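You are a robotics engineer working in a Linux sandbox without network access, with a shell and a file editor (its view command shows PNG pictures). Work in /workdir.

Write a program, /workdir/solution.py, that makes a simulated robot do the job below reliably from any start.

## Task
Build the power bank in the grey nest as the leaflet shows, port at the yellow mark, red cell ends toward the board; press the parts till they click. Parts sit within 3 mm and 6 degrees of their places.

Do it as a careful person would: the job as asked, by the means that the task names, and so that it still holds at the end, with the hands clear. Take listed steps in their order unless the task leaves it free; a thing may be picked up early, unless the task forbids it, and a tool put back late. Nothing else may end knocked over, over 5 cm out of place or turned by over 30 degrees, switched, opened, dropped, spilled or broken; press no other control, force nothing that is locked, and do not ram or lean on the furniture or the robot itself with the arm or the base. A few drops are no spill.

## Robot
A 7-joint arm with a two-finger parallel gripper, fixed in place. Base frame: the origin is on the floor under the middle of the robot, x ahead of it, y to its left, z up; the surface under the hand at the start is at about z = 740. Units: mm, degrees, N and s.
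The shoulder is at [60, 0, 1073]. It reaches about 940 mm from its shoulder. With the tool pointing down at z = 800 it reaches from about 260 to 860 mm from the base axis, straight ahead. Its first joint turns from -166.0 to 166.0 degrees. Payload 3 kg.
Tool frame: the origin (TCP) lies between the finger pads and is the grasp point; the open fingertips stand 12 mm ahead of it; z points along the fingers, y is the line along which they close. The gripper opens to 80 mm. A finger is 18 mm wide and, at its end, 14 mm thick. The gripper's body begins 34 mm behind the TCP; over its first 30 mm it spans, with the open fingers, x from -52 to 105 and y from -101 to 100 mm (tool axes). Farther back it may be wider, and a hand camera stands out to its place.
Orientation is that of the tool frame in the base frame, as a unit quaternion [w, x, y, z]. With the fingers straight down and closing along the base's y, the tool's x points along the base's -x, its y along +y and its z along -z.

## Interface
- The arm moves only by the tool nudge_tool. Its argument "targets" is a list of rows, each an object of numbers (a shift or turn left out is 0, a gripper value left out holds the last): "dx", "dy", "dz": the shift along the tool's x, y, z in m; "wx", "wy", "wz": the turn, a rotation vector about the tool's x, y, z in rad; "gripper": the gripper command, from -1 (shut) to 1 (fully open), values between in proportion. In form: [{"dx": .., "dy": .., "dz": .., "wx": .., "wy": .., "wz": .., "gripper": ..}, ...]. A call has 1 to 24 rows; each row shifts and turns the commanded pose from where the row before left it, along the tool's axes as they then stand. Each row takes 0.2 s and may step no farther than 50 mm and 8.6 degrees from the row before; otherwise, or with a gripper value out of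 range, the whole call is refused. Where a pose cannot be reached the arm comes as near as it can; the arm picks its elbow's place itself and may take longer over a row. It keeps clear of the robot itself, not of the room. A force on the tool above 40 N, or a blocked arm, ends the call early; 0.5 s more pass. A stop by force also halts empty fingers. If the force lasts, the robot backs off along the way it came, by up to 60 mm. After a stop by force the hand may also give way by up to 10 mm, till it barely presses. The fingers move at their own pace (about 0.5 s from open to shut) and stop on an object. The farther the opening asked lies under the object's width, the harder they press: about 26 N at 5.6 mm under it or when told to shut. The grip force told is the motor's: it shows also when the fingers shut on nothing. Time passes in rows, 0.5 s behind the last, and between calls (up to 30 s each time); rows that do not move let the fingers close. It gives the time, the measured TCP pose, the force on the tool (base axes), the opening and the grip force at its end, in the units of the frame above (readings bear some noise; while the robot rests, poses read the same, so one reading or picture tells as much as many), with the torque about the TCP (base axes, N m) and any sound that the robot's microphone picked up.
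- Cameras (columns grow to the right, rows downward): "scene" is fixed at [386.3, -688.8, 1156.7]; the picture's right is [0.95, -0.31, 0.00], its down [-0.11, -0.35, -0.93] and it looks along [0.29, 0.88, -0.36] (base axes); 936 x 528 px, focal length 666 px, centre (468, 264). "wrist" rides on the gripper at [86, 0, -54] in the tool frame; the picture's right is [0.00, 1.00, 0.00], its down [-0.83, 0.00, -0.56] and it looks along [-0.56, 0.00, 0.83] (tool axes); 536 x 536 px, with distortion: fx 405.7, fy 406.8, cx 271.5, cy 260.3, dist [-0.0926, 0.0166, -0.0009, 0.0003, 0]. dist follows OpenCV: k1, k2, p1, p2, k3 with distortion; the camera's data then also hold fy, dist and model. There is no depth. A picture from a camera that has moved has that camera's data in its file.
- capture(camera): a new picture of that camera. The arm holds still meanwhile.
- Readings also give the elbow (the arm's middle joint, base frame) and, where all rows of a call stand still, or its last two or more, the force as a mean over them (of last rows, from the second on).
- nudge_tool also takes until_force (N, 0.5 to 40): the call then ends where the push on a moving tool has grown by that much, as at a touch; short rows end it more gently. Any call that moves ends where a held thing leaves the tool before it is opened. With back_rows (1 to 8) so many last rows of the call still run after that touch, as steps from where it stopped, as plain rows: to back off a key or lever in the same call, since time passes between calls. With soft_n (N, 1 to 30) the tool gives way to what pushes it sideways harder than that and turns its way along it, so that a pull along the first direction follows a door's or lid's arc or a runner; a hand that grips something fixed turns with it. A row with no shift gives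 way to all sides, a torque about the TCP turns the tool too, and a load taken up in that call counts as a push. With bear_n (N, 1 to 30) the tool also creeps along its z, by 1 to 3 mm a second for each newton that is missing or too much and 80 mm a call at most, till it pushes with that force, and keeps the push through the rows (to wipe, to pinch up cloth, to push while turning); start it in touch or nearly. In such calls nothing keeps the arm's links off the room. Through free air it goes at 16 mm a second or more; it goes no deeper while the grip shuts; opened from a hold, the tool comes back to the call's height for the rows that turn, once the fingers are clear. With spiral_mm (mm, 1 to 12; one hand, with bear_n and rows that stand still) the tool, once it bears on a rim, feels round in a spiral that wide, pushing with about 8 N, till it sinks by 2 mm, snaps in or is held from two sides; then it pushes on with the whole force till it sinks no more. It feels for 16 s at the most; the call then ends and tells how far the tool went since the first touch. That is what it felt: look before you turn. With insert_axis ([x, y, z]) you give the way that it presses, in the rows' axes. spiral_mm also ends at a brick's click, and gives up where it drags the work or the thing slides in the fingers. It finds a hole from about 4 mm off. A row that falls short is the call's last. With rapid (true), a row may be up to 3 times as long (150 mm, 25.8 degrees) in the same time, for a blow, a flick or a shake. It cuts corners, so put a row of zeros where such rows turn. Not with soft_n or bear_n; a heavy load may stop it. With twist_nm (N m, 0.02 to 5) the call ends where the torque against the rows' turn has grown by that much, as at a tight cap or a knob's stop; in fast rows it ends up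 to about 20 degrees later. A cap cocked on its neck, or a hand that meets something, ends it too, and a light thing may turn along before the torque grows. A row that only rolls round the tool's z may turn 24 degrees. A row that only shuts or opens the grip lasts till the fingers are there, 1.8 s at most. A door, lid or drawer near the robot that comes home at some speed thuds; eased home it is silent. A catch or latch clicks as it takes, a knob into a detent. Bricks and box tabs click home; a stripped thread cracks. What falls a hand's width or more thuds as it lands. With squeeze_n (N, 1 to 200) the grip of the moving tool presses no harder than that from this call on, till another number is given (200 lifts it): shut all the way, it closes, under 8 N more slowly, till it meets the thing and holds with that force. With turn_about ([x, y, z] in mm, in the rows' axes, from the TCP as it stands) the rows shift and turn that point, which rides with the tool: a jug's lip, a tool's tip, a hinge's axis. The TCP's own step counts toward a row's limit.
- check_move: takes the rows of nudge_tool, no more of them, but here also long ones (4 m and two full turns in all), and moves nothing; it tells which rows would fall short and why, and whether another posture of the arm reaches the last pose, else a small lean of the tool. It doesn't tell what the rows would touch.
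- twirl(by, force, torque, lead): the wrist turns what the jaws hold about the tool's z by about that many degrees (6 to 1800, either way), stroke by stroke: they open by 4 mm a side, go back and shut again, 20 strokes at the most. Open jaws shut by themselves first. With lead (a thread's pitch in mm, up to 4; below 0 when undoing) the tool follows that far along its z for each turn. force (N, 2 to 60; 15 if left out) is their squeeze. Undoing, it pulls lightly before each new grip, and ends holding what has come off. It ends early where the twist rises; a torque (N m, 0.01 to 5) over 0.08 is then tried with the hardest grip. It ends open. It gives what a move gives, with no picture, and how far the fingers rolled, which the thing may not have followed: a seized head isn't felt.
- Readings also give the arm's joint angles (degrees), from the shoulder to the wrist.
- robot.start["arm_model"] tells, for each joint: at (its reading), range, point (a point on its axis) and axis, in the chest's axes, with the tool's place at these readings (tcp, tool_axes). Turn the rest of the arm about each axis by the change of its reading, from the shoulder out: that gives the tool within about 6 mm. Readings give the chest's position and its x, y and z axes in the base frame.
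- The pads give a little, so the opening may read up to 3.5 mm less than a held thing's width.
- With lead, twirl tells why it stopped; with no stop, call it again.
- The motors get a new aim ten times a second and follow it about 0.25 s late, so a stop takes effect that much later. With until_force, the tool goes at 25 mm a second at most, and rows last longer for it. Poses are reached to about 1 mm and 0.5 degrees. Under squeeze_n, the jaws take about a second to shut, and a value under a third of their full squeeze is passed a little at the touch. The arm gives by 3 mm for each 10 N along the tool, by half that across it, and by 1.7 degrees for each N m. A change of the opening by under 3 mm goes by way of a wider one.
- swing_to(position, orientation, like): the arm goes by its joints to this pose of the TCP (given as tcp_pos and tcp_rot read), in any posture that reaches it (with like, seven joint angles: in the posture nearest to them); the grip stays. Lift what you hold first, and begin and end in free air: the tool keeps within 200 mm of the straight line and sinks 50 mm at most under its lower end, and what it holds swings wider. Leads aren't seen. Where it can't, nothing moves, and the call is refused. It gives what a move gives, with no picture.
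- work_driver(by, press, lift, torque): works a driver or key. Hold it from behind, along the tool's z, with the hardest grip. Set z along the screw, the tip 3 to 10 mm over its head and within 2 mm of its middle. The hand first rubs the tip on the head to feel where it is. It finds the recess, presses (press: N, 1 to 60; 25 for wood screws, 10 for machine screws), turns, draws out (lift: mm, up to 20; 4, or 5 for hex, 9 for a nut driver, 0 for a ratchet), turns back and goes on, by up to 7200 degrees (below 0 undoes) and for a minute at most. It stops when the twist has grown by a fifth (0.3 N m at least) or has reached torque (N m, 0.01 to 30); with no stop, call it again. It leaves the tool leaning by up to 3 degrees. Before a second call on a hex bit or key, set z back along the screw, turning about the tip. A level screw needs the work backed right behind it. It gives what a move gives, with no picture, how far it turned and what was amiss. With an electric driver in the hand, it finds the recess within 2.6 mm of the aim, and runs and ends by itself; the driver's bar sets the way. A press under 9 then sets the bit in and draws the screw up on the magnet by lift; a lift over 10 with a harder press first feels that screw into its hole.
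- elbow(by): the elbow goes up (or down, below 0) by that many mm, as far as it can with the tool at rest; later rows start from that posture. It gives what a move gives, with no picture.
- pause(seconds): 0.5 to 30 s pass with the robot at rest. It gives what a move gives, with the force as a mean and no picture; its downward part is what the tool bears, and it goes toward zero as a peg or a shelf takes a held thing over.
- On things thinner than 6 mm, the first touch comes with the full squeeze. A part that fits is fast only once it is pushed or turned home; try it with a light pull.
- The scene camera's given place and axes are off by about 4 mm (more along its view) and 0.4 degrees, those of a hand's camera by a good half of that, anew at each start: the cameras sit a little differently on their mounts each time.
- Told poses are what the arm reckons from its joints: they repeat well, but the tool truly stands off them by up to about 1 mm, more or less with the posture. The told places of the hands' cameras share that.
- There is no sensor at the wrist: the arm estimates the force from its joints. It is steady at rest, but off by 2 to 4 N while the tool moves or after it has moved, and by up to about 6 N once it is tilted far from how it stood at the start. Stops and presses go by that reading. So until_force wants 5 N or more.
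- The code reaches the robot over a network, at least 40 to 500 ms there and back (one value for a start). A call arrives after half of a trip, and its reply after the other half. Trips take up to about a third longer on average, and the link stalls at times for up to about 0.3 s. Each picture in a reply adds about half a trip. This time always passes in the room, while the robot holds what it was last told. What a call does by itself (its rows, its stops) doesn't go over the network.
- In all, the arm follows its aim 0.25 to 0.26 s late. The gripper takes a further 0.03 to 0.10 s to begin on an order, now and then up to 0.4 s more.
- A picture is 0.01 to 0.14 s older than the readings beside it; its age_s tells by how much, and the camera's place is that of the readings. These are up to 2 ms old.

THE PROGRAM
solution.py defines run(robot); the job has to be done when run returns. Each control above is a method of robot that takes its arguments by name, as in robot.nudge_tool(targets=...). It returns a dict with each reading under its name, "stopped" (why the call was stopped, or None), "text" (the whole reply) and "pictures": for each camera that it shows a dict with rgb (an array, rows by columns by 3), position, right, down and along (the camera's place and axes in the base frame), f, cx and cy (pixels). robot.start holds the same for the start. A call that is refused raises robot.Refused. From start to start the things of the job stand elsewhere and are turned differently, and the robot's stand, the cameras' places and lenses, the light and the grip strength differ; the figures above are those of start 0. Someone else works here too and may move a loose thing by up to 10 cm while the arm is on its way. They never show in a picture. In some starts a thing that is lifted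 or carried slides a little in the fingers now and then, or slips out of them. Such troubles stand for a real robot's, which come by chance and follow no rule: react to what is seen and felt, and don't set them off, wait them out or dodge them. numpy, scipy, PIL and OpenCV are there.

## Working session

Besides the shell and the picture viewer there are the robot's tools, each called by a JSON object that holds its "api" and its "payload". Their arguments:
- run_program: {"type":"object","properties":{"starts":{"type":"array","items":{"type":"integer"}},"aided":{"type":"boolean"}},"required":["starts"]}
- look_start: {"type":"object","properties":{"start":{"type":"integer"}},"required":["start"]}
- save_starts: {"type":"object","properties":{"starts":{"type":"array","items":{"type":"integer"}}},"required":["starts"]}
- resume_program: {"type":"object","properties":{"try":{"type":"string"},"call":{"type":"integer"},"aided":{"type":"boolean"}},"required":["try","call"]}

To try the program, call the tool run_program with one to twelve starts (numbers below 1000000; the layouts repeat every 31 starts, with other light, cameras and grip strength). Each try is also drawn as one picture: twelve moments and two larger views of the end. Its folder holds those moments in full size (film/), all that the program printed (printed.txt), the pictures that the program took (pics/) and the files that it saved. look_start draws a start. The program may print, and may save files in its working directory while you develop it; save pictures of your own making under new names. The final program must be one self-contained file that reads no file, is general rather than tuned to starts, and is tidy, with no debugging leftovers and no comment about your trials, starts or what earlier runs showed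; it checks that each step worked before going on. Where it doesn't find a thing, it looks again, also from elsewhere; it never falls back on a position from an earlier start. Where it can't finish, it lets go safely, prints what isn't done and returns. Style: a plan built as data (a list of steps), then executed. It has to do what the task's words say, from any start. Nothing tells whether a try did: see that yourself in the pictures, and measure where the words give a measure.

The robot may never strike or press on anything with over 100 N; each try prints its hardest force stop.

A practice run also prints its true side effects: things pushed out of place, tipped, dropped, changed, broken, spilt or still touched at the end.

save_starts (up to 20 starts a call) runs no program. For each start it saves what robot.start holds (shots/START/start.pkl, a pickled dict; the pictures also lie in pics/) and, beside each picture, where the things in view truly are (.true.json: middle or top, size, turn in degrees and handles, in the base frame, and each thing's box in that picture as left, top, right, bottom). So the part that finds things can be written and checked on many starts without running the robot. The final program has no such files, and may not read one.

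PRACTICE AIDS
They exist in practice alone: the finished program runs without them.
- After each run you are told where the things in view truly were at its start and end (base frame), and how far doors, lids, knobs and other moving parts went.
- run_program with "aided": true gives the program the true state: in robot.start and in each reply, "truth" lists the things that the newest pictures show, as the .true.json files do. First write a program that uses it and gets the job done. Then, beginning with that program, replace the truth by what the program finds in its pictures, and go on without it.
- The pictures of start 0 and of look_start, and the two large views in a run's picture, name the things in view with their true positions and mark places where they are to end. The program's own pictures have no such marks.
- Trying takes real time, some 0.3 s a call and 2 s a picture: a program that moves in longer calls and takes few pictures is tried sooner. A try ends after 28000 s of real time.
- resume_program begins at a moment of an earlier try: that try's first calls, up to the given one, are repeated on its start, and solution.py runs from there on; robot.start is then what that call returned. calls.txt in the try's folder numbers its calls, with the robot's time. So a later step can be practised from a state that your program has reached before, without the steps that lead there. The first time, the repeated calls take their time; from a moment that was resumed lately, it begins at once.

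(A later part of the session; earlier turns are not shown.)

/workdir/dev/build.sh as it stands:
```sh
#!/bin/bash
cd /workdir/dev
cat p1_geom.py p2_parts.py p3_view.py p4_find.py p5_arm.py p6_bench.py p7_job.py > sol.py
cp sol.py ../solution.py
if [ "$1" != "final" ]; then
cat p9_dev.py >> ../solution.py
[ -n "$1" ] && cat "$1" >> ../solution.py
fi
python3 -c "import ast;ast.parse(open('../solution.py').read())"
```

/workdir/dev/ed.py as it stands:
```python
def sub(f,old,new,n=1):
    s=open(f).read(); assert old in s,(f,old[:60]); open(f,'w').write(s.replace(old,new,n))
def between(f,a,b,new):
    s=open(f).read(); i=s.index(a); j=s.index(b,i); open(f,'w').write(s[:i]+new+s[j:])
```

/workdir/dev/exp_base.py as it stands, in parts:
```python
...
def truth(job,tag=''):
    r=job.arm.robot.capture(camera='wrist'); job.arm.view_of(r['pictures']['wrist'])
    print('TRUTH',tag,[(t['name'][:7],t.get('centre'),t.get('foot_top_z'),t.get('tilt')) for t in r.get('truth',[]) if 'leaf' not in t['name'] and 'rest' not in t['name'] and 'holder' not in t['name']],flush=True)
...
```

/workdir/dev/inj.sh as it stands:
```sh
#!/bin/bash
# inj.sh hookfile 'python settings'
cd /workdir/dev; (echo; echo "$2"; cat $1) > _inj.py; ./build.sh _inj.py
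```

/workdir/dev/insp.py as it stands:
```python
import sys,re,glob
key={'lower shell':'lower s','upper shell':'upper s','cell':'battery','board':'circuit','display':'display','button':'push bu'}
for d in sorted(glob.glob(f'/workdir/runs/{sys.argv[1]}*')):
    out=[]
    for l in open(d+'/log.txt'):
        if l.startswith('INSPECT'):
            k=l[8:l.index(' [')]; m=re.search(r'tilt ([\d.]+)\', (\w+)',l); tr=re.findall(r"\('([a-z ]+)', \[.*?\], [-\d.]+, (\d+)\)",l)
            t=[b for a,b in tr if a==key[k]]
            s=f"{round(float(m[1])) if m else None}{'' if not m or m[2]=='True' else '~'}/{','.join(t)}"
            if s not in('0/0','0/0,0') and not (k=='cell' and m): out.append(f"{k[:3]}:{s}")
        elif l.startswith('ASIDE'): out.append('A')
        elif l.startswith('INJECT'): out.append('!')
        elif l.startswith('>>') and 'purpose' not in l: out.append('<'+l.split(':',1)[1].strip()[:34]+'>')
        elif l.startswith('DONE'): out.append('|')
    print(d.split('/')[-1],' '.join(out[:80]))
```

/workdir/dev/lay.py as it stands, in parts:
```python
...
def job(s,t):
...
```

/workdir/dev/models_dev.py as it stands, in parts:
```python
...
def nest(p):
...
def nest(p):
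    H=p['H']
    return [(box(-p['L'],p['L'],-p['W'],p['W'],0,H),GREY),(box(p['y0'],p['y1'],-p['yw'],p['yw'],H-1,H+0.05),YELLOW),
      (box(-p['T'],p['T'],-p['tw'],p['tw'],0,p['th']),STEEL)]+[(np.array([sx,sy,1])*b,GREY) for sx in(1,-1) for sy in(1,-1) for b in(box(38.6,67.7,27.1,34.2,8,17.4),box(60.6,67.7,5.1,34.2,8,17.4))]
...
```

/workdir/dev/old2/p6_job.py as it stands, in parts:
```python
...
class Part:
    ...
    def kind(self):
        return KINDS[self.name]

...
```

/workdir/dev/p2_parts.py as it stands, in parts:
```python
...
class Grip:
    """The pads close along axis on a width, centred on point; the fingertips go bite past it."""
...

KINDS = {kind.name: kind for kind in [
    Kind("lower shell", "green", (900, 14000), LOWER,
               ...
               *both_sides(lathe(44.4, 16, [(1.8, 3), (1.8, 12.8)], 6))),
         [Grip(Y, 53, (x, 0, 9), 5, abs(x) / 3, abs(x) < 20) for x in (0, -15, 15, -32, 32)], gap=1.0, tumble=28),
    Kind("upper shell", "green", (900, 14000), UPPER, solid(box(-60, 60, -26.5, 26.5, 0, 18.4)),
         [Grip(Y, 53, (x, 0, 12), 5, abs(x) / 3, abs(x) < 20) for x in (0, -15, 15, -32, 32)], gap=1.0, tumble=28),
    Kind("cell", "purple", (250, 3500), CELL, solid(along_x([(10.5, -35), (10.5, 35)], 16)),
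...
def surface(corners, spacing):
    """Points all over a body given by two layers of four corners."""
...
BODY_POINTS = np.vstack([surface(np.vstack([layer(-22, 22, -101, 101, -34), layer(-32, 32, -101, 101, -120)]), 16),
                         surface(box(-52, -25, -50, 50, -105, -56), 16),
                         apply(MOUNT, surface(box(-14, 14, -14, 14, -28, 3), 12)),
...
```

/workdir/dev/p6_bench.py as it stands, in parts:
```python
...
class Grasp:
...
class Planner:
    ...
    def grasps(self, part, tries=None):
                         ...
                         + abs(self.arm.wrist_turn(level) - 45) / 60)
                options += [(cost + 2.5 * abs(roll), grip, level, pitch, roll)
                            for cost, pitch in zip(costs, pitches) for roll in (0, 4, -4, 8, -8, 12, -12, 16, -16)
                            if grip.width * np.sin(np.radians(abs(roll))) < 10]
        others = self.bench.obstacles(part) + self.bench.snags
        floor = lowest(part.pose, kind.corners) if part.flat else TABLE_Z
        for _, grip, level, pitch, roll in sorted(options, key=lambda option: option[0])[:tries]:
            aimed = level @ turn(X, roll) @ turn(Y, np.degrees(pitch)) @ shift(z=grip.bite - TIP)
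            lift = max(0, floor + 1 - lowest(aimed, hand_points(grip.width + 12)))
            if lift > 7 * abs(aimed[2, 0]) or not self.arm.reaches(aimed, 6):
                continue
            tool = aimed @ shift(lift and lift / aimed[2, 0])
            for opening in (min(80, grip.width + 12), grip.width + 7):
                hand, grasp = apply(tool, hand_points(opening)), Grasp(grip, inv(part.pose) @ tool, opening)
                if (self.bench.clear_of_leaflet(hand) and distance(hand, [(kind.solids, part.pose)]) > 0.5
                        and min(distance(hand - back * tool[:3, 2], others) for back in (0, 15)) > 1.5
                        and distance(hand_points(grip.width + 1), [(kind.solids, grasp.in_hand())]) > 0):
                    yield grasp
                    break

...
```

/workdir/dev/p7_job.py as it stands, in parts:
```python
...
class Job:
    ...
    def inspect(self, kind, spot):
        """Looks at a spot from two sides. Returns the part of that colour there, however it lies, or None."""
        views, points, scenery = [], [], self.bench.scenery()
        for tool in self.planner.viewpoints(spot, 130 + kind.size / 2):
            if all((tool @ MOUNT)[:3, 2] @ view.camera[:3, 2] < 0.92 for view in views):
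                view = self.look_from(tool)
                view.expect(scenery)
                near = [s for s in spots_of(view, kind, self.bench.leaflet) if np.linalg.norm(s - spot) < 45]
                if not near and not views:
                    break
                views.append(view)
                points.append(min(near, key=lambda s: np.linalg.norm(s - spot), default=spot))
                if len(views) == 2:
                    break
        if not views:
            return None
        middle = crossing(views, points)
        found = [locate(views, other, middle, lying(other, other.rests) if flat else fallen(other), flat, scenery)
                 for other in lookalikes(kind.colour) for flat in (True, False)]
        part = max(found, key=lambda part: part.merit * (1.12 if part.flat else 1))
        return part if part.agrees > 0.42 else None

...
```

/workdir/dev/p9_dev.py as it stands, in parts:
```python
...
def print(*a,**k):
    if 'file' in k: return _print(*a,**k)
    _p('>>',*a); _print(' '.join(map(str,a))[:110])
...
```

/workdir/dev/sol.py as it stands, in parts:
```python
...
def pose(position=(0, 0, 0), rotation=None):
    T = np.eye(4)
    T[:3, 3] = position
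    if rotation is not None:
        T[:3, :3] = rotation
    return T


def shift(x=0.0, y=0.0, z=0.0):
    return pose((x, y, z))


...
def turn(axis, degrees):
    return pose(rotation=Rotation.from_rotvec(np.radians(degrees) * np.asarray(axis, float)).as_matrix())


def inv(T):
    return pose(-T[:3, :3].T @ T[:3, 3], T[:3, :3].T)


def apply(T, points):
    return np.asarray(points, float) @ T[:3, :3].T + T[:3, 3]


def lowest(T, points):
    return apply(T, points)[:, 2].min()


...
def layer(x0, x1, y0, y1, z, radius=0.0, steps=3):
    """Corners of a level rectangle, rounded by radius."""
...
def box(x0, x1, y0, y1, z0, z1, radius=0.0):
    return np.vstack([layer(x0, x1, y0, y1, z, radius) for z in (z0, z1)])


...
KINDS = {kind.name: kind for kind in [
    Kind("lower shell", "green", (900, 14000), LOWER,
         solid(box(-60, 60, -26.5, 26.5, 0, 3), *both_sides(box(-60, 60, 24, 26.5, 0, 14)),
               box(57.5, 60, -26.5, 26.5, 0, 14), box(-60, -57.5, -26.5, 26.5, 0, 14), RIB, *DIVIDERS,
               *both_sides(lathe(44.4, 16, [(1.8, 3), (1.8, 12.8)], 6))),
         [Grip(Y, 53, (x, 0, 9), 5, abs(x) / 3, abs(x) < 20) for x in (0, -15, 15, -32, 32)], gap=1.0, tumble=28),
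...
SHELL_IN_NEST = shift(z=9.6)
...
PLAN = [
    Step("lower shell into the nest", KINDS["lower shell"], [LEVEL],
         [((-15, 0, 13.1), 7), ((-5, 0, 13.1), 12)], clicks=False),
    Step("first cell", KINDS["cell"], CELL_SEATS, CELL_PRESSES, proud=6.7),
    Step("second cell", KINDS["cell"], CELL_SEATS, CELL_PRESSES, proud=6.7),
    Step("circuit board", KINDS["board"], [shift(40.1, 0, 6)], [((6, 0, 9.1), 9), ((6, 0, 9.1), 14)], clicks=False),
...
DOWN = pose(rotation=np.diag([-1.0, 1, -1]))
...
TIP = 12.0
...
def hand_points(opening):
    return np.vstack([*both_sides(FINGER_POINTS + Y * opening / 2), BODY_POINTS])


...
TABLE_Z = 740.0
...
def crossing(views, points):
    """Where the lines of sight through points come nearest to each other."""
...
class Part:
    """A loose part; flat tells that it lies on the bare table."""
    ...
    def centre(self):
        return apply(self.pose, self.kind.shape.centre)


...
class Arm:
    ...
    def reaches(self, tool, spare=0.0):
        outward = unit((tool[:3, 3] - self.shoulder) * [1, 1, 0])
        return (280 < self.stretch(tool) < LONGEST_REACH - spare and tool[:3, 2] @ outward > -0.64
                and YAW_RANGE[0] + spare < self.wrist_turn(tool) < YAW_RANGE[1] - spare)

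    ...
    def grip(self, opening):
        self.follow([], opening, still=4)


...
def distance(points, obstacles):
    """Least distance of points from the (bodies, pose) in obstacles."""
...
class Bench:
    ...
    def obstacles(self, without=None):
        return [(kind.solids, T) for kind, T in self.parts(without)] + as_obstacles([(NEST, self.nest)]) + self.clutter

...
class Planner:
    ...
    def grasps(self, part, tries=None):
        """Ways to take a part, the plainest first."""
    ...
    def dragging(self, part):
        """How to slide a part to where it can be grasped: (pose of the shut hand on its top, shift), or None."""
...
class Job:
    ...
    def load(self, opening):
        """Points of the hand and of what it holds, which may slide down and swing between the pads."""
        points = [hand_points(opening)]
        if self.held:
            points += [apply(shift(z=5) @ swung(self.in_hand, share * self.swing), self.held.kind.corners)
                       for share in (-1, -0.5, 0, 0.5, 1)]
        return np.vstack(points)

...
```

{"api": "run_program", "payload": {"starts": [0], "aided": true}}

```text
start 0: the program ran to its end; ended at 75 s after 25 calls; force stops 0; side effects: none; picture: runs/028_start0/film.png
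truly, at the start (base frame, mm): lower shell middle [603.0, 339.0, 749.0], turned -137.0 degrees; circuit board middle [605.0, -47.0, 746.0], turned -137.0 degrees; battery cell middle [840.0, 288.0, 750.0], turned -11.0 degrees; battery cell middle [711.0, 444.0, 750.0], turned -80.0 degrees; display module middle [587.0, 126.0, 747.0], turned -2.0 degrees; upper shell middle [781.0, -25.0, 749.0], turned 136.0 degrees; push button middle [664.0, -243.0, 747.0], turned 67.0 degrees; small parts holder middle [640.0, -160.0, 744.0], turned -90.0 degrees
truly, at the end (base frame, mm): lower shell middle [603.0, 339.0, 749.0], turned -137.0 degrees; circuit board middle [605.0, -47.0, 746.0], turned -137.0 degrees; battery cell middle [840.0, 288.0, 750.0], turned -11.0 degrees; battery cell middle [711.0, 444.0, 750.0], turned -80.0 degrees; display module middle [587.0, 126.0, 747.0], turned -2.0 degrees; upper shell middle [781.0, -25.0, 749.0], turned 136.0 degrees; push button middle [664.0, -243.0, 747.0], turned 67.0 degrees; small parts holder middle [640.0, -160.0, 744.0], turned -90.0 degrees
0 [0. 1. 0.] [ 0.  0. -1.] [ 470.7 -250.7  752.1] [-0.3  1.   6.4] [0.08, 0.15, -0.01] 786.1 740.1
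52 [-0.    0.62  0.79] [-0.    0.79 -0.62] [ 469.4 -249.8  754.2] [-2.4 -1.7  8.9] [0.31, 0.25, -0.08] 748.0 739.7
58 [-0.    0.54  0.84] [-0.    0.84 -0.54] [ 469.8 -247.6  759.4] [-0.3 -2.5  5.5] [-0.01, 0.26, -0.19] 745.3 745.3
64 [-0.    0.44  0.9 ] [ 0.    0.9  -0.44] [ 470.5 -248.4  766.2] [-2.  -2.7  5.7] [0.1, 0.3, -0.37] 744.5 744.5
70 [-0.    0.35  0.94] [ 0.    0.94 -0.35] [ 470.  -248.5  772.6] [ 0.2 -3.8  7.6] [-0.12, 0.16, -0.22] 743.3 743.3
```

```bash
cd /workdir/dev; cat > x.py <<'EOF'
from ed import *
sub('p2_parts.py','''surface(box(-52, -25, -50, 50, -105, -56), 16),''','''surface(np.vstack([layer(-36, -22, -60, 60, -34), layer(-52, -22, -60, 60, -43)]), 8),
                         surface(box(-52, -25, -60, 60, -105, -43), 16),''')
EOF
python3 x.py; ./build.sh; grep INSPECT ../runs/027_start33/log.txt | tail -6 | cut -c1-250;  grep INSPECT ../runs/027_start40/log.txt | tail -2 | cut -c1-250; grep -E "locate upper" ../runs/027_start33/log.txt | tail -10 | cut -c1-200; cat show.py; grep -c PIC ../runs/027_start33/log.txt ../runs/027_start40/log.txt
```

```text
INSPECT upper shell [697. -98. 750.] ([694.5, -98.2, 750.8], '[694.51, -98.2, 739.58] yaw -150.83 tilt 0.1', True) truth [('upper s', [695.0, -100.0, 749.0], -151.0, 0)]
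INSPECT upper shell [704.  -2. 750.] None truth [('lower s', [680.0, 39.0, 759.0], -90.0, 0), ('circuit', [680.0, -1.0, 762.0], -90.0, 0), ('display', [680.0, 6.0, 766.0], -90.0, 0)]
INSPECT upper shell [702. -25. 750.] None truth [('circuit', [680.0, -1.0, 762.0], -90.0, 0), ('display', [680.0, 6.0, 766.0], -90.0, 0), ('upper s', [694.0, -52.0, 758.0], -137.0, 27)]
INSPECT upper shell [704.  -6. 750.] None truth [('circuit', [680.0, -1.0, 762.0], -90.0, 0), ('display', [680.0, 6.0, 766.0], -90.0, 0), ('upper s', [694.0, -52.0, 758.0], -137.0, 27)]
INSPECT upper shell [688. -28. 750.] None truth [('circuit', [680.0, -1.0, 762.0], -90.0, 0), ('display', [680.0, 6.0, 766.0], -90.0, 0), ('upper s', [694.0, -52.0, 758.0], -137.0, 27)]
INSPECT upper shell [700. -44. 750.] ([694.1, -51.3, 759.5], '[690.53, -47.59, 749.52] yaw -136.72 tilt 27.4', False) truth [('circuit', [680.0, -1.0, 762.0], -90.0, 0), ('upper s', [694.0, -52.0, 758.0], -137.0, 27)]
INSPECT upper shell [ 752. -255.  750.] ([747.2, -254.1, 754.6], '[745.89, -253.15, 743.54] yaw -127.96 tilt 8.2', False) truth [('upper s', [748.0, -254.0, 752.0], -128.0, 8)]
INSPECT upper shell [ 707. -221.  750.] ([719.9, -223.4, 759.9], '[715.11, -221.45, 749.99] yaw -112.21 tilt 27.3', False) truth [('circuit', [679.0, -201.0, 762.0], -89.0, 0), ('display', [679.0, -193.0, 766.0], 90.0, 0), ('upper s', [720.0, -222.0,
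    locate upper shell pics [178, 179] mid [732.0, -10.0, 688.0] n 24 flat True q 0.15 merit 374 [720.1, -26.3, 747.9] [720.09, -26.3, 736.74] yaw 43.41 tilt 0.1
    locate upper shell pics [178, 179] mid [732.0, -10.0, 688.0] n 241 flat False q 0.27 merit 519 [736.0, -27.2, 716.4] [732.67, -26.42, 705.73] yaw -140.31 tilt 17.8
    locate upper shell pics [181, 182] mid [724.0, -7.0, 663.0] n 24 flat True q 0.13 merit 318 [719.0, -26.6, 748.9] [718.91, -26.59, 737.75] yaw 43.25 tilt 0.4
    locate upper shell pics [181, 182] mid [724.0, -7.0, 663.0] n 241 flat False q 0.11 merit 250 [710.2, -38.0, 740.1] [710.81, -44.17, 730.75] yaw -141.87 tilt 33.8
    locate upper shell pics [184, 185] mid [730.0, -7.0, 631.0] n 24 flat True q 0.14 merit 347 [720.0, -26.2, 748.0] [719.97, -26.23, 736.79] yaw 43.25 tilt 0.1
    locate upper shell pics [184, 185] mid [730.0, -7.0, 631.0] n 241 flat False q 0.40 merit 398 [720.1, -23.5, 651.4] [718.01, -23.2, 640.39] yaw 130.01 tilt 11.0
    locate upper shell pics [187, 188] mid [671.0, -32.0, 793.0] n 24 flat True q 0.12 merit 328 [691.4, -44.6, 753.2] [691.36, -44.6, 741.98] yaw 35.83 tilt 0.5
    locate upper shell pics [187, 188] mid [671.0, -32.0, 793.0] n 241 flat False q 0.17 merit 488 [706.3, -38.1, 755.3] [702.26, -36.52, 744.94] yaw -138.49 tilt 22.8
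    locate upper shell pics [191, 192] mid [714.0, -23.0, 726.0] n 24 flat True q 0.13 merit 430 [702.3, -41.6, 749.6] [702.23, -41.55, 738.43] yaw 43.21 tilt 0.4
    locate upper shell pics [191, 192] mid [714.0, -23.0, 726.0] n 241 flat False q 0.96 merit 3568 [694.1, -51.3, 759.5] [690.53, -47.59, 749.52] yaw -136.72 tilt 27.4
import sys
from util import *
# show.py run n1,n2,.. [half] [cols] [cx cy]
r=sys.argv[1]; ns=[int(x) for x in sys.argv[2].split(',')]; h=int(sys.argv[3]) if len(sys.argv)>3 else 268; cols=int(sys.argv[4]) if len(sys.argv)>4 else 3
c=(int(sys.argv[5]),int(sys.argv[6])) if len(sys.argv)>6 else (268,268)
P,L=load(r,'dev.pkl'); ims=[]
for n in ns:
    ims.append(crop(P[n][0],c,h,420)); cv2.putText(ims[-1],f'{n}',(5,15),0,.5,(255,255,255))
sheet(ims,cols)
../runs/027_start33/log.txt:215
../runs/027_start40/log.txt:206
```

```bash
cd /workdir/dev; cat > x2.py <<'EOF'
from chain import *
import re
def case(run,s,upto):
    C=pickle.load(open(f'../runs/{run}/truth.pkl','rb'))[1]; c=[c for c in C if c['found'] is not None][-1]
    j=job(s%31,open(f'../runs/{run}/log.txt').read()); b=j.bench; b.nest=c['nest']; b.base=b.nest@SHELL_IN_NEST
    b.loose=[Part(KINDS[n],T) for n,T in c['parts']]
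    return j,Part(KINDS[c['kind']],c['found'],False),PLAN[upto]
if __name__=='__main__':
  for run,s in (('027_start33',33),('027_start40',40)):
    j,part,step=case(run,s,5); b=j.bench; kind=part.kind
    print([(p.kind.name,p.centre.round()) for p in b.loose])
    others=b.obstacles()
    print('n grasps',len(list(islice(j.planner.grasps(part),20))), 'drag',j.planner.dragging(part) is not None)
    for x in (0,-32,32,-45,45):
      for z in (7,12):
        for roll in (0,8,-8):
            tool=part.pose@shift(x,0,z)@DOWN@turn(X,roll)@shift(z=-TIP)
            hand=apply(tool,hand_points(60))
            print(x,z,roll,'low',(hand[:,2].min()-740).round(1),'oth',round(distance(hand,others),1),'self',round(distance(hand,[(kind.solids,part.pose)]),1),j.arm.reaches(tool,6),j.arm.reaches(tool@turn(Z,180),6))
EOF
OMP_NUM_THREADS=1 python3 x2.py
```

```text
[('lower shell', array([679.,  41., 759.])), ('cell', array([691.,  56., 764.])), ('cell', array([666.,  56., 764.])), ('board', array([679.,   1., 762.])), ('display', array([679.,   9., 767.])), ('button', array([ 532., -186.,  747.]))]
n grasps 0 drag False
0 7 0 low -4.9 oth 5.6 self 3.5 False True
0 7 8 low -10.3 oth 8.9 self 2.0 False True
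0 7 -8 low 0.8 oth 2.7 self 2.0 False True
0 12 0 low -0.5 oth 9.7 self 3.5 False True
0 12 8 low -5.8 oth 13.3 self 2.6 False True
0 12 -8 low 5.2 oth 6.0 self 2.6 False True
-32 7 0 low -5.0 oth 1.6 self 3.5 False True
-32 7 8 low -10.4 oth 5.1 self 2.0 False True
-32 7 -8 low 0.7 oth -1.7 self 2.0 False True
-32 12 0 low -0.6 oth 4.8 self 3.5 False True
-32 12 8 low -5.9 oth 7.6 self 2.6 False True
-32 12 -8 low 5.1 oth 1.4 self 2.6 False True
32 7 0 low -4.8 oth 16.5 self 3.5 False True
32 7 8 low -10.1 oth 21.7 self 2.0 False True
32 7 -8 low 0.9 oth 12.3 self 2.0 False True
32 12 0 low -0.4 oth 21.2 self 3.5 False True
32 12 8 low -5.7 oth 28.1 self 2.6 False True
32 12 -8 low 5.4 oth 15.9 self 2.6 False True
-45 7 0 low -5.1 oth 3.0 self 3.5 False True
-45 7 8 low -10.4 oth 6.6 self 2.0 False True
-45 7 -8 low 0.6 oth 1.2 self 2.0 False True
-45 12 0 low -0.6 oth 6.1 self 3.5 False True
-45 12 8 low -6.0 oth 9.6 self 2.6 False True
-45 12 -8 low 5.1 oth 2.9 self 2.6 False True
45 7 0 low -4.8 oth 20.2 self 3.5 False True
45 7 8 low -10.1 oth 23.8 self 2.0 False True
45 7 -8 low 1.0 oth 16.4 self 2.0 False True
45 12 0 low -0.3 oth 24.7 self 3.5 False True
45 12 8 low -5.7 oth 28.2 self 2.6 False True
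45 12 -8 low 5.4 oth 20.8 self 2.6 False True
[('lower shell', array([ 678., -161.,  760.])), ('cell', array([ 691., -146.,  765.])), ('cell', array([ 666., -146.,  765.])), ('board', array([ 678., -201.,  763.])), ('display', array([ 678., -194.,  768.])), ('button', array([ 867., -348.,  747.]))]
n grasps 0 drag False
0 7 0 low -4.4 oth 0.6 self 3.5 False False
0 7 8 low -9.7 oth 4.3 self 2.0 False False
0 7 -8 low 1.4 oth -3.2 self 2.0 True True
0 12 0 low 0.1 oth 3.9 self 3.5 False False
0 12 8 low -5.3 oth 7.4 self 2.6 False False
0 12 -8 low 5.8 oth 0.1 self 2.6 True True
-32 7 0 low -4.4 oth 1.3 self 3.5 False False
-32 7 8 low -9.8 oth 5.7 self 2.0 False False
-32 7 -8 low 1.3 oth -3.9 self 2.0 True True
-32 12 0 low 0.0 oth 5.7 self 3.5 False False
-32 12 8 low -5.3 oth 9.0 self 2.6 False False
-32 12 -8 low 5.7 oth 0.3 self 2.6 True True
32 7 0 low -4.3 oth 9.6 self 3.5 False False
32 7 8 low -9.7 oth 9.2 self 2.0 False False
32 7 -8 low 1.4 oth 7.0 self 2.0 True True
32 12 0 low 0.1 oth 10.9 self 3.5 False False
32 12 8 low -5.2 oth 10.1 self 2.6 False False
32 12 -8 low 5.8 oth 9.5 self 2.6 True True
-45 7 0 low -4.5 oth 2.4 self 3.5 False False
-45 7 8 low -9.8 oth 7.0 self 2.0 False False
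-45 7 -8 low 1.3 oth -3.6 self 2.0 True True
-45 12 0 low -0.0 oth 6.9 self 3.5 False False
-45 12 8 low -5.4 oth 10.4 self 2.6 False False
-45 12 -8 low 5.7 oth 1.2 self 2.6 True True
45 7 0 low -4.3 oth 15.2 self 3.5 False False
45 7 8 low -9.7 oth 21.2 self 2.0 False False
45 7 -8 low 1.4 oth 12.5 self 2.0 True True
45 12 0 low 0.1 oth 20.8 self 3.5 False False
45 12 8 low -5.2 oth 22.0 self 2.6 False False
45 12 -8 low 5.9 oth 15.3 self 2.6 True True
```

```bash
cd /workdir/dev; cat > x.py <<'EOF'
from ed import *
sub('p2_parts.py','''         [Grip(Y, 53, (x, 0, 9), 5, abs(x) / 3, abs(x) < 20) for x in (0, -15, 15, -32, 32)], gap=1.0, tumble=28),''','''         shell_grips(9), gap=1.0, tumble=35),''')
sub('p2_parts.py','''         [Grip(Y, 53, (x, 0, 12), 5, abs(x) / 3, abs(x) < 20) for x in (0, -15, 15, -32, 32)], gap=1.0, tumble=28),''','''         shell_grips(12), gap=1.0, tumble=35),''')
sub('p2_parts.py','''KINDS = {kind''','''def shell_grips(z):
    return [Grip(Y, 53, (x, 0, z), bite, abs(x) / 3 + 6 * (5 - bite), abs(x) < 20 and bite == 5)
            for x in (0, -15, 15, -32, 32) for bite in (5, 0)]


KINDS = {kind''')
sub('p6_bench.py','''            lift = max(0, floor + 1 - lowest(aimed, hand_points(grip.width + 12)))
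            if lift > 7 * abs(aimed[2, 0]) or not self.arm.reaches(aimed, 6):
                continue
            tool = aimed @ shift(lift and lift / aimed[2, 0])
            for opening in (min(80, grip.width + 12), grip.width + 7):
                hand, grasp = apply(tool, hand_points(opening)), Grasp(grip, inv(part.pose) @ tool, opening)
''','''            if not self.arm.reaches(aimed, 6):
                continue
            for opening in (min(80, grip.width + 12), grip.width + 7):
                points = hand_points(opening)
                lift = max(0, floor + 1 - lowest(aimed, points))
                if lift > 7 * abs(aimed[2, 0]):
                    continue
                tool = aimed @ shift(lift and lift / aimed[2, 0])
                hand, grasp = apply(tool, points), Grasp(grip, inv(part.pose) @ tool, opening)
''')
sub('p7_job.py','''        middle = crossing(views, points)
''','''        middle = crossing(views, points)
        if not TABLE_Z - 3 < middle[2] < TABLE_Z + 45:
            middle = np.mean(points, axis=0)
''')
EOF
python3 x.py; ./build.sh; OMP_NUM_THREADS=1 python3 x2.py | grep "n grasps"; python3 - <<'EOF'
import pickle
T,C=pickle.load(open('../runs/027_start47/truth.pkl','rb'))
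last=None
for n,tr in T:
    s=[(t['name'][:7],t['centre'],t['tilt']) for t in tr if t['name'][:4] in('push','lowe')]
    b=[x for x in s if x[0]=='push bu']
    if b and b!=last: print(n,s); last=b
EOF
grep -nE "INJECT|drag" ../runs/027_start47/log.txt | head -8 | cut -c1-200
```

```text
n grasps 20 drag False
n grasps 20 drag False
1 [('lower s', [545.0, 207.0, 749.0], 0), ('push bu', [615.0, 184.0, 747.0], 0)]
23 [('lower s', [595.0, 161.0, 749.0], 0), ('push bu', [0.0, 691.0, 6.0], 72)]
81:INJECT drop lower shell [613. 173. 812.]
114:INJECT drop lower shell [632. 158. 812.]
129:  t128.8 drag n10 at [594.9, 160.4, 765.8] err [-0.3, 0.6, 4.0, 0.1, -0.1, -0.0] F [1.3, -0.4, -1.3] op 0.0 {'until_force': 6}
130:  t130.3 drag n0 at [596.1, 160.6, 765.9] err [] F [-0.7, -0.3, 8.3] op 0.0 {'bear_n': 8}
131:  t136.7 drag n23 at [509.8, 144.2, 765.6] err [2.3, -0.8, -0.3, 0.2, -0.4, 0.1] F [3.0, 1.2, 8.1] op 0.0 {'bear_n': 8}
132:  t138.7 drag n4 at [506.9, 143.1, 785.7] err [-2.9, -1.1, -4.9, -0.3, 0.4, -0.0] F [0.9, -0.9, -0.9] op 0.0 
210:INJECT drop cell [683. 293. 799.]
341:INJECT drop board [634.  79. 806.]
```

```bash
cd /workdir/dev; ./inj.sh f_drop.py "COUNTS={'lower shell':1,'cell':2,'board':1,'display':1,'upper shell':1,'button':1}; SEED=0; WHERE=(0.75,1.0); MINLEN=5"
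```

```text
(no output)
```

{"api": "run_program", "payload": {"starts": [36,37,38,39,41,42], "aided": true}}

```text
start 36: the program ran to its end; ended at 650 s after 317 calls; force stops 0; side effects: none; picture: runs/029_start36/film.png
truly, at the start (base frame, mm): lower shell middle [546.0, 201.0, 749.0], turned 62.0 degrees; circuit board middle [667.0, -45.0, 746.0], turned 100.0 degrees; battery cell middle [802.0, 180.0, 750.0], turned -23.0 degrees; battery cell middle [692.0, 334.0, 751.0], turned 130.0 degrees; display module middle [746.0, 34.0, 747.0], turned -164.0 degrees; upper shell middle [806.0, -39.0, 749.0], turned 173.0 degrees; push button middle [617.0, -23.0, 747.0], turned -118.0 degrees; cell rest middle [685.0, 416.0, 743.0], turned -81.0 degrees
truly, at the end (base frame, mm): lower shell middle [681.0, 140.0, 759.0], turned -90.0 degrees; circuit board middle [681.0, 99.0, 762.0], turned -92.0 degrees; battery cell middle [668.0, 155.0, 763.0], turned -90.0 degrees; battery cell middle [693.0, 155.0, 763.0], turned -91.0 degrees; display module middle [679.0, 107.0, 770.0], turned -92.0 degrees; upper shell middle [806.0, -39.0, 749.0], turned 173.0 degrees; push button middle [617.0, -23.0, 747.0], turned -118.0 degrees; small parts holder middle [640.0, -160.0, 744.0], turned -90.0 degrees; cell rest middle [685.0, 416.0, 743.0], turned -81.0 degrees; power bank leaflet middle [967.0, 224.0, 873.0], turned -92.0 degrees
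lower shell into the nest: let go on purpose
first cell: let go on purpose
first cell: let go on purpose
circuit board: let go on purpose
display module: let go on purpose
display module: the display does not stand in its seat
Stopped: the display lies where the hand cannot get at it. Not done: display module, upper shell, push button.

start 37: the program ran to its end; ended at 892 s after 501 calls; force stops 0; side effects: none; picture: runs/029_start37/film.png
truly, at the start (base frame, mm): lower shell middle [460.0, 191.0, 749.0], turned 145.0 degrees; circuit board middle [722.0, -71.0, 746.0], turned 157.0 degrees; battery cell middle [636.0, 419.0, 750.0], turned -41.0 degrees; battery cell middle [853.0, 240.0, 750.0], turned -123.0 degrees; display module middle [569.0, 23.0, 747.0], turned -58.0 degrees; upper shell middle [778.0, 74.0, 749.0], turned 72.0 degrees; push button middle [563.0, -32.0, 747.0], turned 0.0 degrees; small parts holder middle [640.0, -160.0, 744.0], turned -90.0 degrees
truly, at the end (base frame, mm): lower shell middle [680.0, 140.0, 759.0], turned -90.0 degrees; display module middle [680.0, 107.0, 766.0], turned -91.0 degrees; upper shell middle [680.0, 140.0, 769.0], turned -90.0 degrees; push button middle [663.0, 108.0, 777.0], turned 35.0 degrees; cell rest middle [736.0, 293.0, 743.0], turned -73.0 degrees; small parts holder middle [640.0, -160.0, 744.0], turned -90.0 degrees; power bank leaflet middle [978.0, 116.0, 873.0], turned -89.0 degrees
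lower shell into the nest: stopped in row 6: the held thing left the tool; the commanded pose is now the measu
lower shell into the nest: let go on purpose
first cell: let go on purpose
first cell: let go on purpose
first cell: stopped in row 2: the held thing left the tool; the commanded pose is now the measured one
circuit board: let go on purpose
display module: let go on purpose
upper shell: let go on purpose
push button: stopped in row 6: the held thing left the tool; the commanded pose is now the measured one
push button: let go on purpose

start 38: the program ran to its end; ended at 478 s after 233 calls; force stops 0; side effects: none; picture: runs/029_start38/film.png
truly, at the start (base frame, mm): lower shell middle [577.0, 343.0, 749.0], turned 67.0 degrees; circuit board middle [545.0, 214.0, 746.0], turned -160.0 degrees; battery cell middle [723.0, 327.0, 750.0], turned -165.0 degrees; battery cell middle [807.0, 472.0, 751.0], turned 114.0 degrees; display module middle [620.0, 25.0, 747.0], turned 171.0 degrees; upper shell middle [754.0, -151.0, 749.0], turned 173.0 degrees; push button middle [731.0, -7.0, 747.0], turned 171.0 degrees; cell rest middle [661.0, 468.0, 743.0], turned -74.0 degrees
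truly, at the end (base frame, mm): lower shell middle [679.0, 189.0, 759.0], turned -90.0 degrees; circuit board middle [679.0, 149.0, 762.0], turned -91.0 degrees; battery cell middle [692.0, 205.0, 763.0], turned -90.0 degrees; battery cell middle [667.0, 205.0, 763.0], turned -90.0 degrees; display module middle [690.0, 143.0, 769.0], turned 64.0 degrees; upper shell middle [754.0, -151.0, 749.0], turned 173.0 degrees; push button middle [731.0, -7.0, 747.0], turned 171.0 degrees; small parts holder middle [640.0, -110.0, 744.0], turned -90.0 degrees; power bank leaflet middle [953.0, 201.0, 873.0], turned -92.0 degrees; cell rest middle [661.0, 468.0, 743.0], turned -74.0 degrees
lower shell into the nest: let go on purpose
first cell: let go on purpose
first cell: the cell is no longer where it was
first cell: let go on purpose
circuit board: let go on purpose
display module: let go on purpose
Stopped: the display lies where the hand cannot get at it. Not done: display module, upper shell, push button.

start 39: the program ran to its end; ended at 900 s after 442 calls; force stops 1, the hardest at 46 N; side effects: none; picture: runs/029_start39/film.png
truly, at the start (base frame, mm): lower shell middle [489.0, 332.0, 749.0], turned -21.0 degrees; circuit board middle [541.0, 80.0, 746.0], turned 80.0 degrees; battery cell middle [628.0, 279.0, 750.0], turned 176.0 degrees; battery cell middle [767.0, 274.0, 750.0], turned 133.0 degrees; display module middle [787.0, 117.0, 747.0], turned 169.0 degrees; upper shell middle [840.0, -172.0, 749.0], turned 10.0 degrees; push button middle [789.0, -56.0, 747.0], turned 85.0 degrees; small parts holder middle [640.0, -160.0, 744.0], turned -90.0 degrees
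truly, at the end (base frame, mm): lower shell middle [680.0, 140.0, 759.0], turned -90.0 degrees; display module middle [680.0, 107.0, 766.0], turned -90.0 degrees; upper shell middle [680.0, 139.0, 770.0], turned -90.0 degrees; push button middle [664.0, 108.0, 777.0], turned 161.0 degrees; small parts holder middle [640.0, -160.0, 744.0], turned -90.0 degrees; cell rest middle [755.0, 360.0, 743.0], turned -90.0 degrees; power bank leaflet middle [957.0, 224.0, 873.0], turned -92.0 degrees
lower shell into the nest: let go on purpose
first cell: let go on purpose
second cell: let go on purpose
circuit board: let go on purpose
display module: let go on purpose
display module: the display had to be slid out of a tight spot
upper shell: let go on purpose
push button: let go on purpose

start 41: the program ran to its end; ended at 1211 s after 548 calls; force stops 0; side effects: none; picture: runs/029_start41/film.png
truly, at the start (base frame, mm): lower shell middle [667.0, 498.0, 749.0], turned -71.0 degrees; circuit board middle [614.0, 85.0, 746.0], turned -167.0 degrees; battery cell middle [688.0, 296.0, 750.0], turned 24.0 degrees; battery cell middle [810.0, 324.0, 750.0], turned 176.0 degrees; display module middle [677.0, -30.0, 747.0], turned -84.0 degrees; upper shell middle [582.0, 191.0, 749.0], turned -24.0 degrees; push button middle [812.0, -233.0, 747.0], turned 146.0 degrees
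truly, at the end (base frame, mm): lower shell middle [730.0, 190.0, 759.0], turned -90.0 degrees; display module middle [730.0, 157.0, 766.0], turned -90.0 degrees; upper shell middle [730.0, 190.0, 769.0], turned -90.0 degrees; push button middle [713.0, 159.0, 776.0], turned 104.0 degrees; small parts holder middle [690.0, -110.0, 744.0], turned -90.0 degrees; cell rest middle [805.0, 412.0, 743.0], turned -92.0 degrees; power bank leaflet middle [1000.0, 300.0, 873.0], turned -83.0 degrees
lower shell into the nest: let go on purpose
first cell: let go on purpose
first cell: let go on purpose
first cell: the fingers met something on their way to the cell
circuit board: let go on purpose
display module: let go on purpose
upper shell: stopped in row 6: the held thing left the tool; the commanded pose is now the measured one
upper shell: let go on purpose
push button: let go on purpose

start 42: the program ran to its end; ended at 955 s after 506 calls; force stops 0; side effects: none; picture: runs/029_start42/film.png
truly, at the start (base frame, mm): lower shell middle [532.0, 426.0, 749.0], turned 38.0 degrees; circuit board middle [549.0, 209.0, 746.0], turned -138.0 degrees; battery cell middle [583.0, 309.0, 750.0], turned -17.0 degrees; battery cell middle [779.0, 194.0, 750.0], turned -107.0 degrees; display module middle [505.0, -30.0, 747.0], turned -96.0 degrees; upper shell middle [734.0, 22.0, 749.0], turned 45.0 degrees; push button middle [824.0, -23.0, 747.0], turned 101.0 degrees
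truly, at the end (base frame, mm): lower shell middle [680.0, 190.0, 759.0], turned -90.0 degrees; display module middle [680.0, 157.0, 766.0], turned 90.0 degrees; upper shell middle [680.0, 190.0, 769.0], turned -90.0 degrees; push button middle [664.0, 158.0, 776.0], turned 159.0 degrees; small parts holder middle [640.0, -110.0, 744.0], turned -90.0 degrees; cell rest middle [755.0, 410.0, 743.0], turned -90.0 degrees; power bank leaflet middle [935.0, 244.0, 873.0], turned -95.0 degrees
lower shell into the nest: let go on purpose
first cell: let go on purpose
second cell: let go on purpose
second cell: stopped in row 6: the held thing left the tool; the commanded pose is now the measured one
circuit board: let go on purpose
display module: let go on purpose
upper shell: let go on purpose
push button: let go on purpose
```

```bash
cd /workdir/dev; python3 insp.py 029
```

```text
029_start36 ! low:5~/5 | ! ! | | ! boa:1~/0 A A | ! dis:4~/5 <the display does not stand in its > dis:32~/31 <the display lies where the hand ca>
029_start37 <stopped in row 6: the held thing l> ! low:8~/8 | ! ! <stopped in row 2: the held thing l> | | ! boa:0~/0 | ! dis:4~/2 | ! upp:8~/7 | <stopped in row 6: the held thing l> ! but:72/72 A but:72/72 A |
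029_start38 ! low:5~/5 | ! <the cell is no longer where it was> ! | | ! boa:16~/16 | ! dis:87~/88 <the display lies where the hand ca>
029_start39 ! low:0~/0 | ! | ! A | ! boa:7~/7 | ! dis:90/90 <the display had to be slid out of > dis:180/180 A dis:42/40 | ! upp:27~/27 A | ! but:30~/ |
029_start41 ! low:6~/6 | ! ! cel:None/121 cel:None/121,99 cel:None/121 <the fingers met something on their> cel:None/142,98 A | cel:None/ | boa:None/0 ! boa:0~/0 | ! dis:42/40 | <stopped in row 6: the held thing l> A A ! upp:31~/31 | ! but:72/72 A |
029_start42 ! low:6~/5 | cel:None/ ! | ! cel:None/124 <stopped in row 6: the held thing l> | boa:None/0 ! | ! dis:180/180 A dis:90/90 A dis:48~/47 A | ! upp:9~/9 | ! but:176~/180 A but:72/72 A |
```

```bash
cd /workdir/dev; for s in 36 38; do grep -E "INSPECT disp" ../runs/029_start$s/log.txt | tail -2 | cut -c1-330; grep -c " PIC " ../runs/029_start$s/log.txt; done; awk '/INJECT drop display/{f=1} f' ../runs/029_start36/log.txt | cut -c1-200 | head -60
```

```text
INSPECT display [689.  94. 750.] ([693.8, 89.3, 765.4], '[693.21, 89.35, 758.38] yaw 67.57 tilt 4.5', False) truth [('lower s', [679.0, 141.0, 759.0], -90.0, 0), ('circuit', [679.0, 101.0, 762.0], -90.0, 0), ('display', [694.0, 88.0, 766.0], -113.0, 5)]
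INSPECT display [695. 110. 750.] ([678.0, 107.9, 770.5], '[681.7, 107.65, 764.52] yaw 88.19 tilt 31.7', False) truth [('lower s', [681.0, 140.0, 759.0], -90.0, 0), ('circuit', [681.0, 99.0, 762.0], -92.0, 0), ('battery', [693.0, 155.0, 763.0], -91.0, 1), ('display', [679.0, 107.0, 770.0], -92.0, 31)]
109
INSPECT display [619.  26. 747.] ([619.6, 25.8, 747.3], '[619.57, 25.76, 740.32] yaw 170.85 tilt 0.2', True) truth [('display', [620.0, 25.0, 747.0], 171.0, 0)]
INSPECT display [713. 142. 750.] ([689.5, 143.2, 768.8], '[682.99, 145.65, 768.49] yaw 62.48 tilt 87.2', False) truth [('circuit', [679.0, 149.0, 762.0], -91.0, 0), ('display', [690.0, 143.0, 769.0], 64.0, 88)]
80
INJECT drop display [691.  94. 804.]
>> display module: let go on purpose
  t555.0 travel n12 at [608.2, 96.2, 917.0] err [-0.1, 0.3, 0.3, 0.0, -0.1, -0.3] F [0.7, -1.0, 1.3] op 80.0  J [26, 14, -16, 125, 6, 41, -4]
  PIC 95 dbias [ 0.03 -0.05  0.03]
  t557.8 travel n5 at [693.0, 94.2, 814.6] err [-0.2, -0.5, -0.1, -0.0, 0.1, 0.2] F [-0.3, 1.0, 0.5] op 80.0  J [21, 38, -14, 106, 13, 38, -9]
  PIC 96 dbias [ 0.08  0.35 -0.29]
  t561.1 travel n7 at [691.5, 98.2, 814.4] err [0.1, 0.6, -0.4, 0.1, -0.1, -0.3] F [-0.8, 1.0, 0.5] op 80.0  J [13, 36, -4, 107, 4, 37, -47]
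  PIC 97 dbias [ 0.05 -0.08  0.5 ]
    locate display pics [96, 97] mid [692.0, 88.0, 770.0] n 120 flat True q 0.24 merit 12 [700.8, 90.1, 749.3] [700.35, 84.72, 744.76] yaw 175.13 tilt 50.0
    locate display pics [96, 97] mid [692.0, 88.0, 770.0] n 373 flat False q 0.95 merit 175 [693.8, 89.3, 765.4] [693.21, 89.35, 758.38] yaw 67.57 tilt 4.5
INSPECT display [689.  94. 750.] ([693.8, 89.3, 765.4], '[693.21, 89.35, 758.38] yaw 67.57 tilt 4.5', False) truth [('lower s', [679.0, 141.0, 759.0], -90.0, 0), ('circuit', [679.0, 101.0, 762.0], -90
  t569.2 travel n4 at [694.8, 84.5, 827.1] err [0.2, -0.0, 0.1, -0.2, -0.0, 0.1] F [0.5, 0.3, 1.0] op 32.4  J [2, 35, 4, 106, 10, 39, -70]
  PIC 98 dbias [-0.38 -0.02  0.13]
    fit measure display pic 98 q 0.95 d [-0.29, 0.09, 0.39, 0.33, -0.24, -0.02] -> [692.95, 89.49, 758.76] yaw 67.55 tilt 4.4
  t572.4 travel n4 at [700.0, 93.1, 826.5] err [-0.1, -0.4, -0.3, 0.3, 0.1, 0.3] F [-0.2, 0.9, 0.3] op 32.4  J [12, 42, -3, 91, -4, 60, -57]
  PIC 99 dbias [-0.34  0.13 -0.08]
    fit measure display pic 99 q 0.95 d [-0.61, -0.15, 0.42, -0.23, 0.25, 0.07] -> [692.57, 89.18, 758.81] yaw 67.64 tilt 4.7
  t575.9 pick n4 at [699.4, 92.8, 795.7] err [0.4, 0.2, 0.8, 0.1, -0.5, -0.3] F [-0.8, -0.2, 0.2] op 32.4 {'until_force': 10}
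  t577.2 trim n1 at [699.4, 92.4, 794.5] err [0.2, -0.3, -0.7, -0.2, 0.1, -0.1] F [-0.6, 0.2, 0.1] op 32.4 
  PIC 100 dbias [ 0.27 -0.23 -0.21]
    fit measure display pic 100 q 0.95 d [-0.41, 0.11, -0.02, 0.31, -0.07, -0.05] -> [692.8, 89.51, 758.36] yaw 67.52 tilt 4.5
    fit measure display pic 100 q 0.96 d [0.07, -0.09, 0.1, 0.05, 0.03, 0.12] -> [692.87, 89.43, 758.47] yaw 67.65 tilt 4.6
  t579.6 pick n2 at [694.8, 90.8, 779.5] err [-0.9, 0.2, 0.5, -0.3, -0.0, -0.0] F [1.2, -0.1, 2.5] op 32.4 {'until_force': 10}
  t581.0 trim n1 at [696.1, 90.6, 779.5] err [0.7, -0.1, 0.3, 0.3, -0.3, -0.1] F [-0.6, -0.4, 1.4] op 32.4 
  PIC 101 dbias [0.19 0.21 0.11]
    fit measure display pic 101 q 0.90 d [-0.41, -0.38, 0.77, -0.12, -0.48, -0.08] -> [692.86, 88.96, 759.14] yaw 67.49 tilt 4.0
    fit measure display pic 101 q 0.92 d [0.11, 0.26, -0.11, 0.22, -0.13, 0.05] -> [692.98, 89.25, 759.03] yaw 67.54 tilt 3.9
  t583.2 pick n0 at [696.3, 90.8, 779.4] err [] F [-0.7, -0.1, 0.9] op 19.1 
  PIC 102 dbias [-0.   -0.11  0.09]
    fit pick display pic 102 q 0.94 d [-0.68, -0.06, -0.21, 3.88, -1.71, -0.27] -> [693.23, 89.7, 759.08] yaw 68.37 tilt 4.6
  t585.5 pick n3 at [696.3, 90.5, 794.7] err [0.0, -0.2, 0.2, 0.0, -0.1, -0.0] F [0.7, 1.4, 0.1] op 19.1 
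PICKED display lean [-7.2 11.8] turn 60 stretch 605 grip 20 (0, 0, 11) 2
  t586.5 travel n1 at [695.4, 90.3, 804.3] err [-0.9, -0.2, -0.3, -0.0, 0.0, 0.0] F [-0.7, 1.8, -0.8] op 19.1  J [12, 44, -3, 93, -4, 57, -56]
  t588.8 travel n5 at [679.3, 110.8, 804.9] err [1.0, 0.7, 0.7, 0.2, 0.3, 0.1] F [0.3, 1.1, 2.5] op 18.9  J [13, 37, -2, 106, -14, 40, -68]
  PIC 103 dbias [-0.39 -0.33 -0.27]
    HOLD display pic 103 q [0.89, 0.38, 0.07] n 3 ref 0.94 d [-0.29, 0.12, -0.43, 2.5, -1.08, -0.61]
    fit measure_build nest pic 103 q 0.77 d [-0.14, -0.03, -0.1, 0.21, -0.06, 0.01] -> [678.76, 140.79, 740.68] yaw -89.96 tilt 0.1
    fit measure_build whole pic 103 q 0.59 d [-0.6, 0.15, 0.35, 0.03, 0.04, 0.04] -> [678.16, 140.94, 750.63] yaw -89.92 tilt 0.1
  t591.4 insert n2 at [678.3, 110.3, 792.9] err [-0.7, -0.6, -0.2, -0.3, -0.2, 0.4] F [-0.9, 1.6, 2.1] op 18.9 {'until_force': 10}
  PIC 104 dbias [0.09 0.07 0.1 ]
    HOLD display pic 104 q [0.94, 0.44, 0.28] n 3 ref 0.94 d [-0.28, 0.09, -0.44, 2.69, -1.18, -0.69]
    fit measure_build nest pic 104 q 0.73 d [-0.18, -0.06, -0.21, 0.17, -0.06, 0.01] -> [678.71, 140.74, 740.57] yaw -89.96 tilt 0.1
    fit measure_build whole pic 104 q 0.55 d [-0.54, 0.08, 0.67, 0.1, 0.04, 0.13] -> [678.17, 140.85, 750.84] yaw -89.84 tilt 0.1
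  t593.6 trim n1 at [678.3, 110.4, 791.9] err [-0.5, -0.2, -0.1, -0.1, -0.3, -0.3] F [-0.7, 2.6, 2.3] op 18.9 
  t594.9 trim n1 at [679.8, 110.6, 791.1] err [1.1, -0.0, -0.4, 0.2, 0.2, -0.1] F [-0.3, 2.1, 1.7] op 18.9 
  t596.2 trim n1 at [679.0, 111.2, 791.4] err [-0.3, 0.5, 0.2, 0.1, 0.0, -0.1] F [-0.4, 2.2, 1.2] op 18.9 
  t597.6 trim n1 at [679.0, 111.2, 791.3] err [-0.0, 0.2, -0.0, 0.1, 0.0, -0.1] F [-0.3, 2.6, 1.2] op 18.9 
  t598.9 trim n1 at [678.9, 111.2, 791.3] err [-0.1, 0.2, -0.0, 0.1, 0.1, 0.4] F [0.7, 2.5, 1.6] op 18.9 
  t602.2 insert n10 at [679.8, 110.1, 784.5] err [0.8, -0.7, 2.7, 0.1, 0.0, -0.1] F [-0.6, 0.2, 5.9] op 18.9 {'until_force': 12}
  t604.2 let_go n0 at [679.7, 110.3, 784.6] err [] F [0.5, 1.1, 2.3] op 24.0 
  t606.3 let_go n4 at [679.3, 109.9, 807.1] err [-0.4, -0.4, -2.5, -0.0, 0.0, -0.0] F [-1.5, 1.6, 1.5] op 23.8 
  PIC 105 dbias [0.05 0.15 0.06]
    fit insert display pic 105 q 0.18 d [-0.86, -1.26, 1.24, -2.3, -4.23, -0.16] -> [677.94, 106.74, 764.36] yaw 89.93 tilt 4.7
>> display module: the display does not stand in its seat
  t610.7 travel n13 at [608.7, 98.4, 916.0] err [-0.5, 0.8, -0.7, -0.3, -0.5, 0.3] F [1.4, 0.7, 1.5] op 79.6  J [22, 14, -12, 125, 4, 40, -3]
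  PIC 106 dbias [ 0.3   0.05 -0.33]
  t613.5 travel n5 at [698.9, 109.8, 814.7] err [-0.3, -0.6, -0.1, -0.0, 0.3, -0.4] F [2.4, 1.0, 0.6] op 79.6  J [18, 38, -9, 104, 9, 39, -5]
  PIC 107 dbias [-0.01 -0.06 -0.01]
  t616.7 travel n7 at [697.5, 113.5, 815.0] err [0.1, 0.2, 0.3, 0.2, -0.2, 0.1] F [-0.7, 1.4, 2.0] op 79.6  J [11, 38, -1, 104, 1, 38, -46]
  PIC 108 dbias [ 0.19 -0.06  0.24]
```

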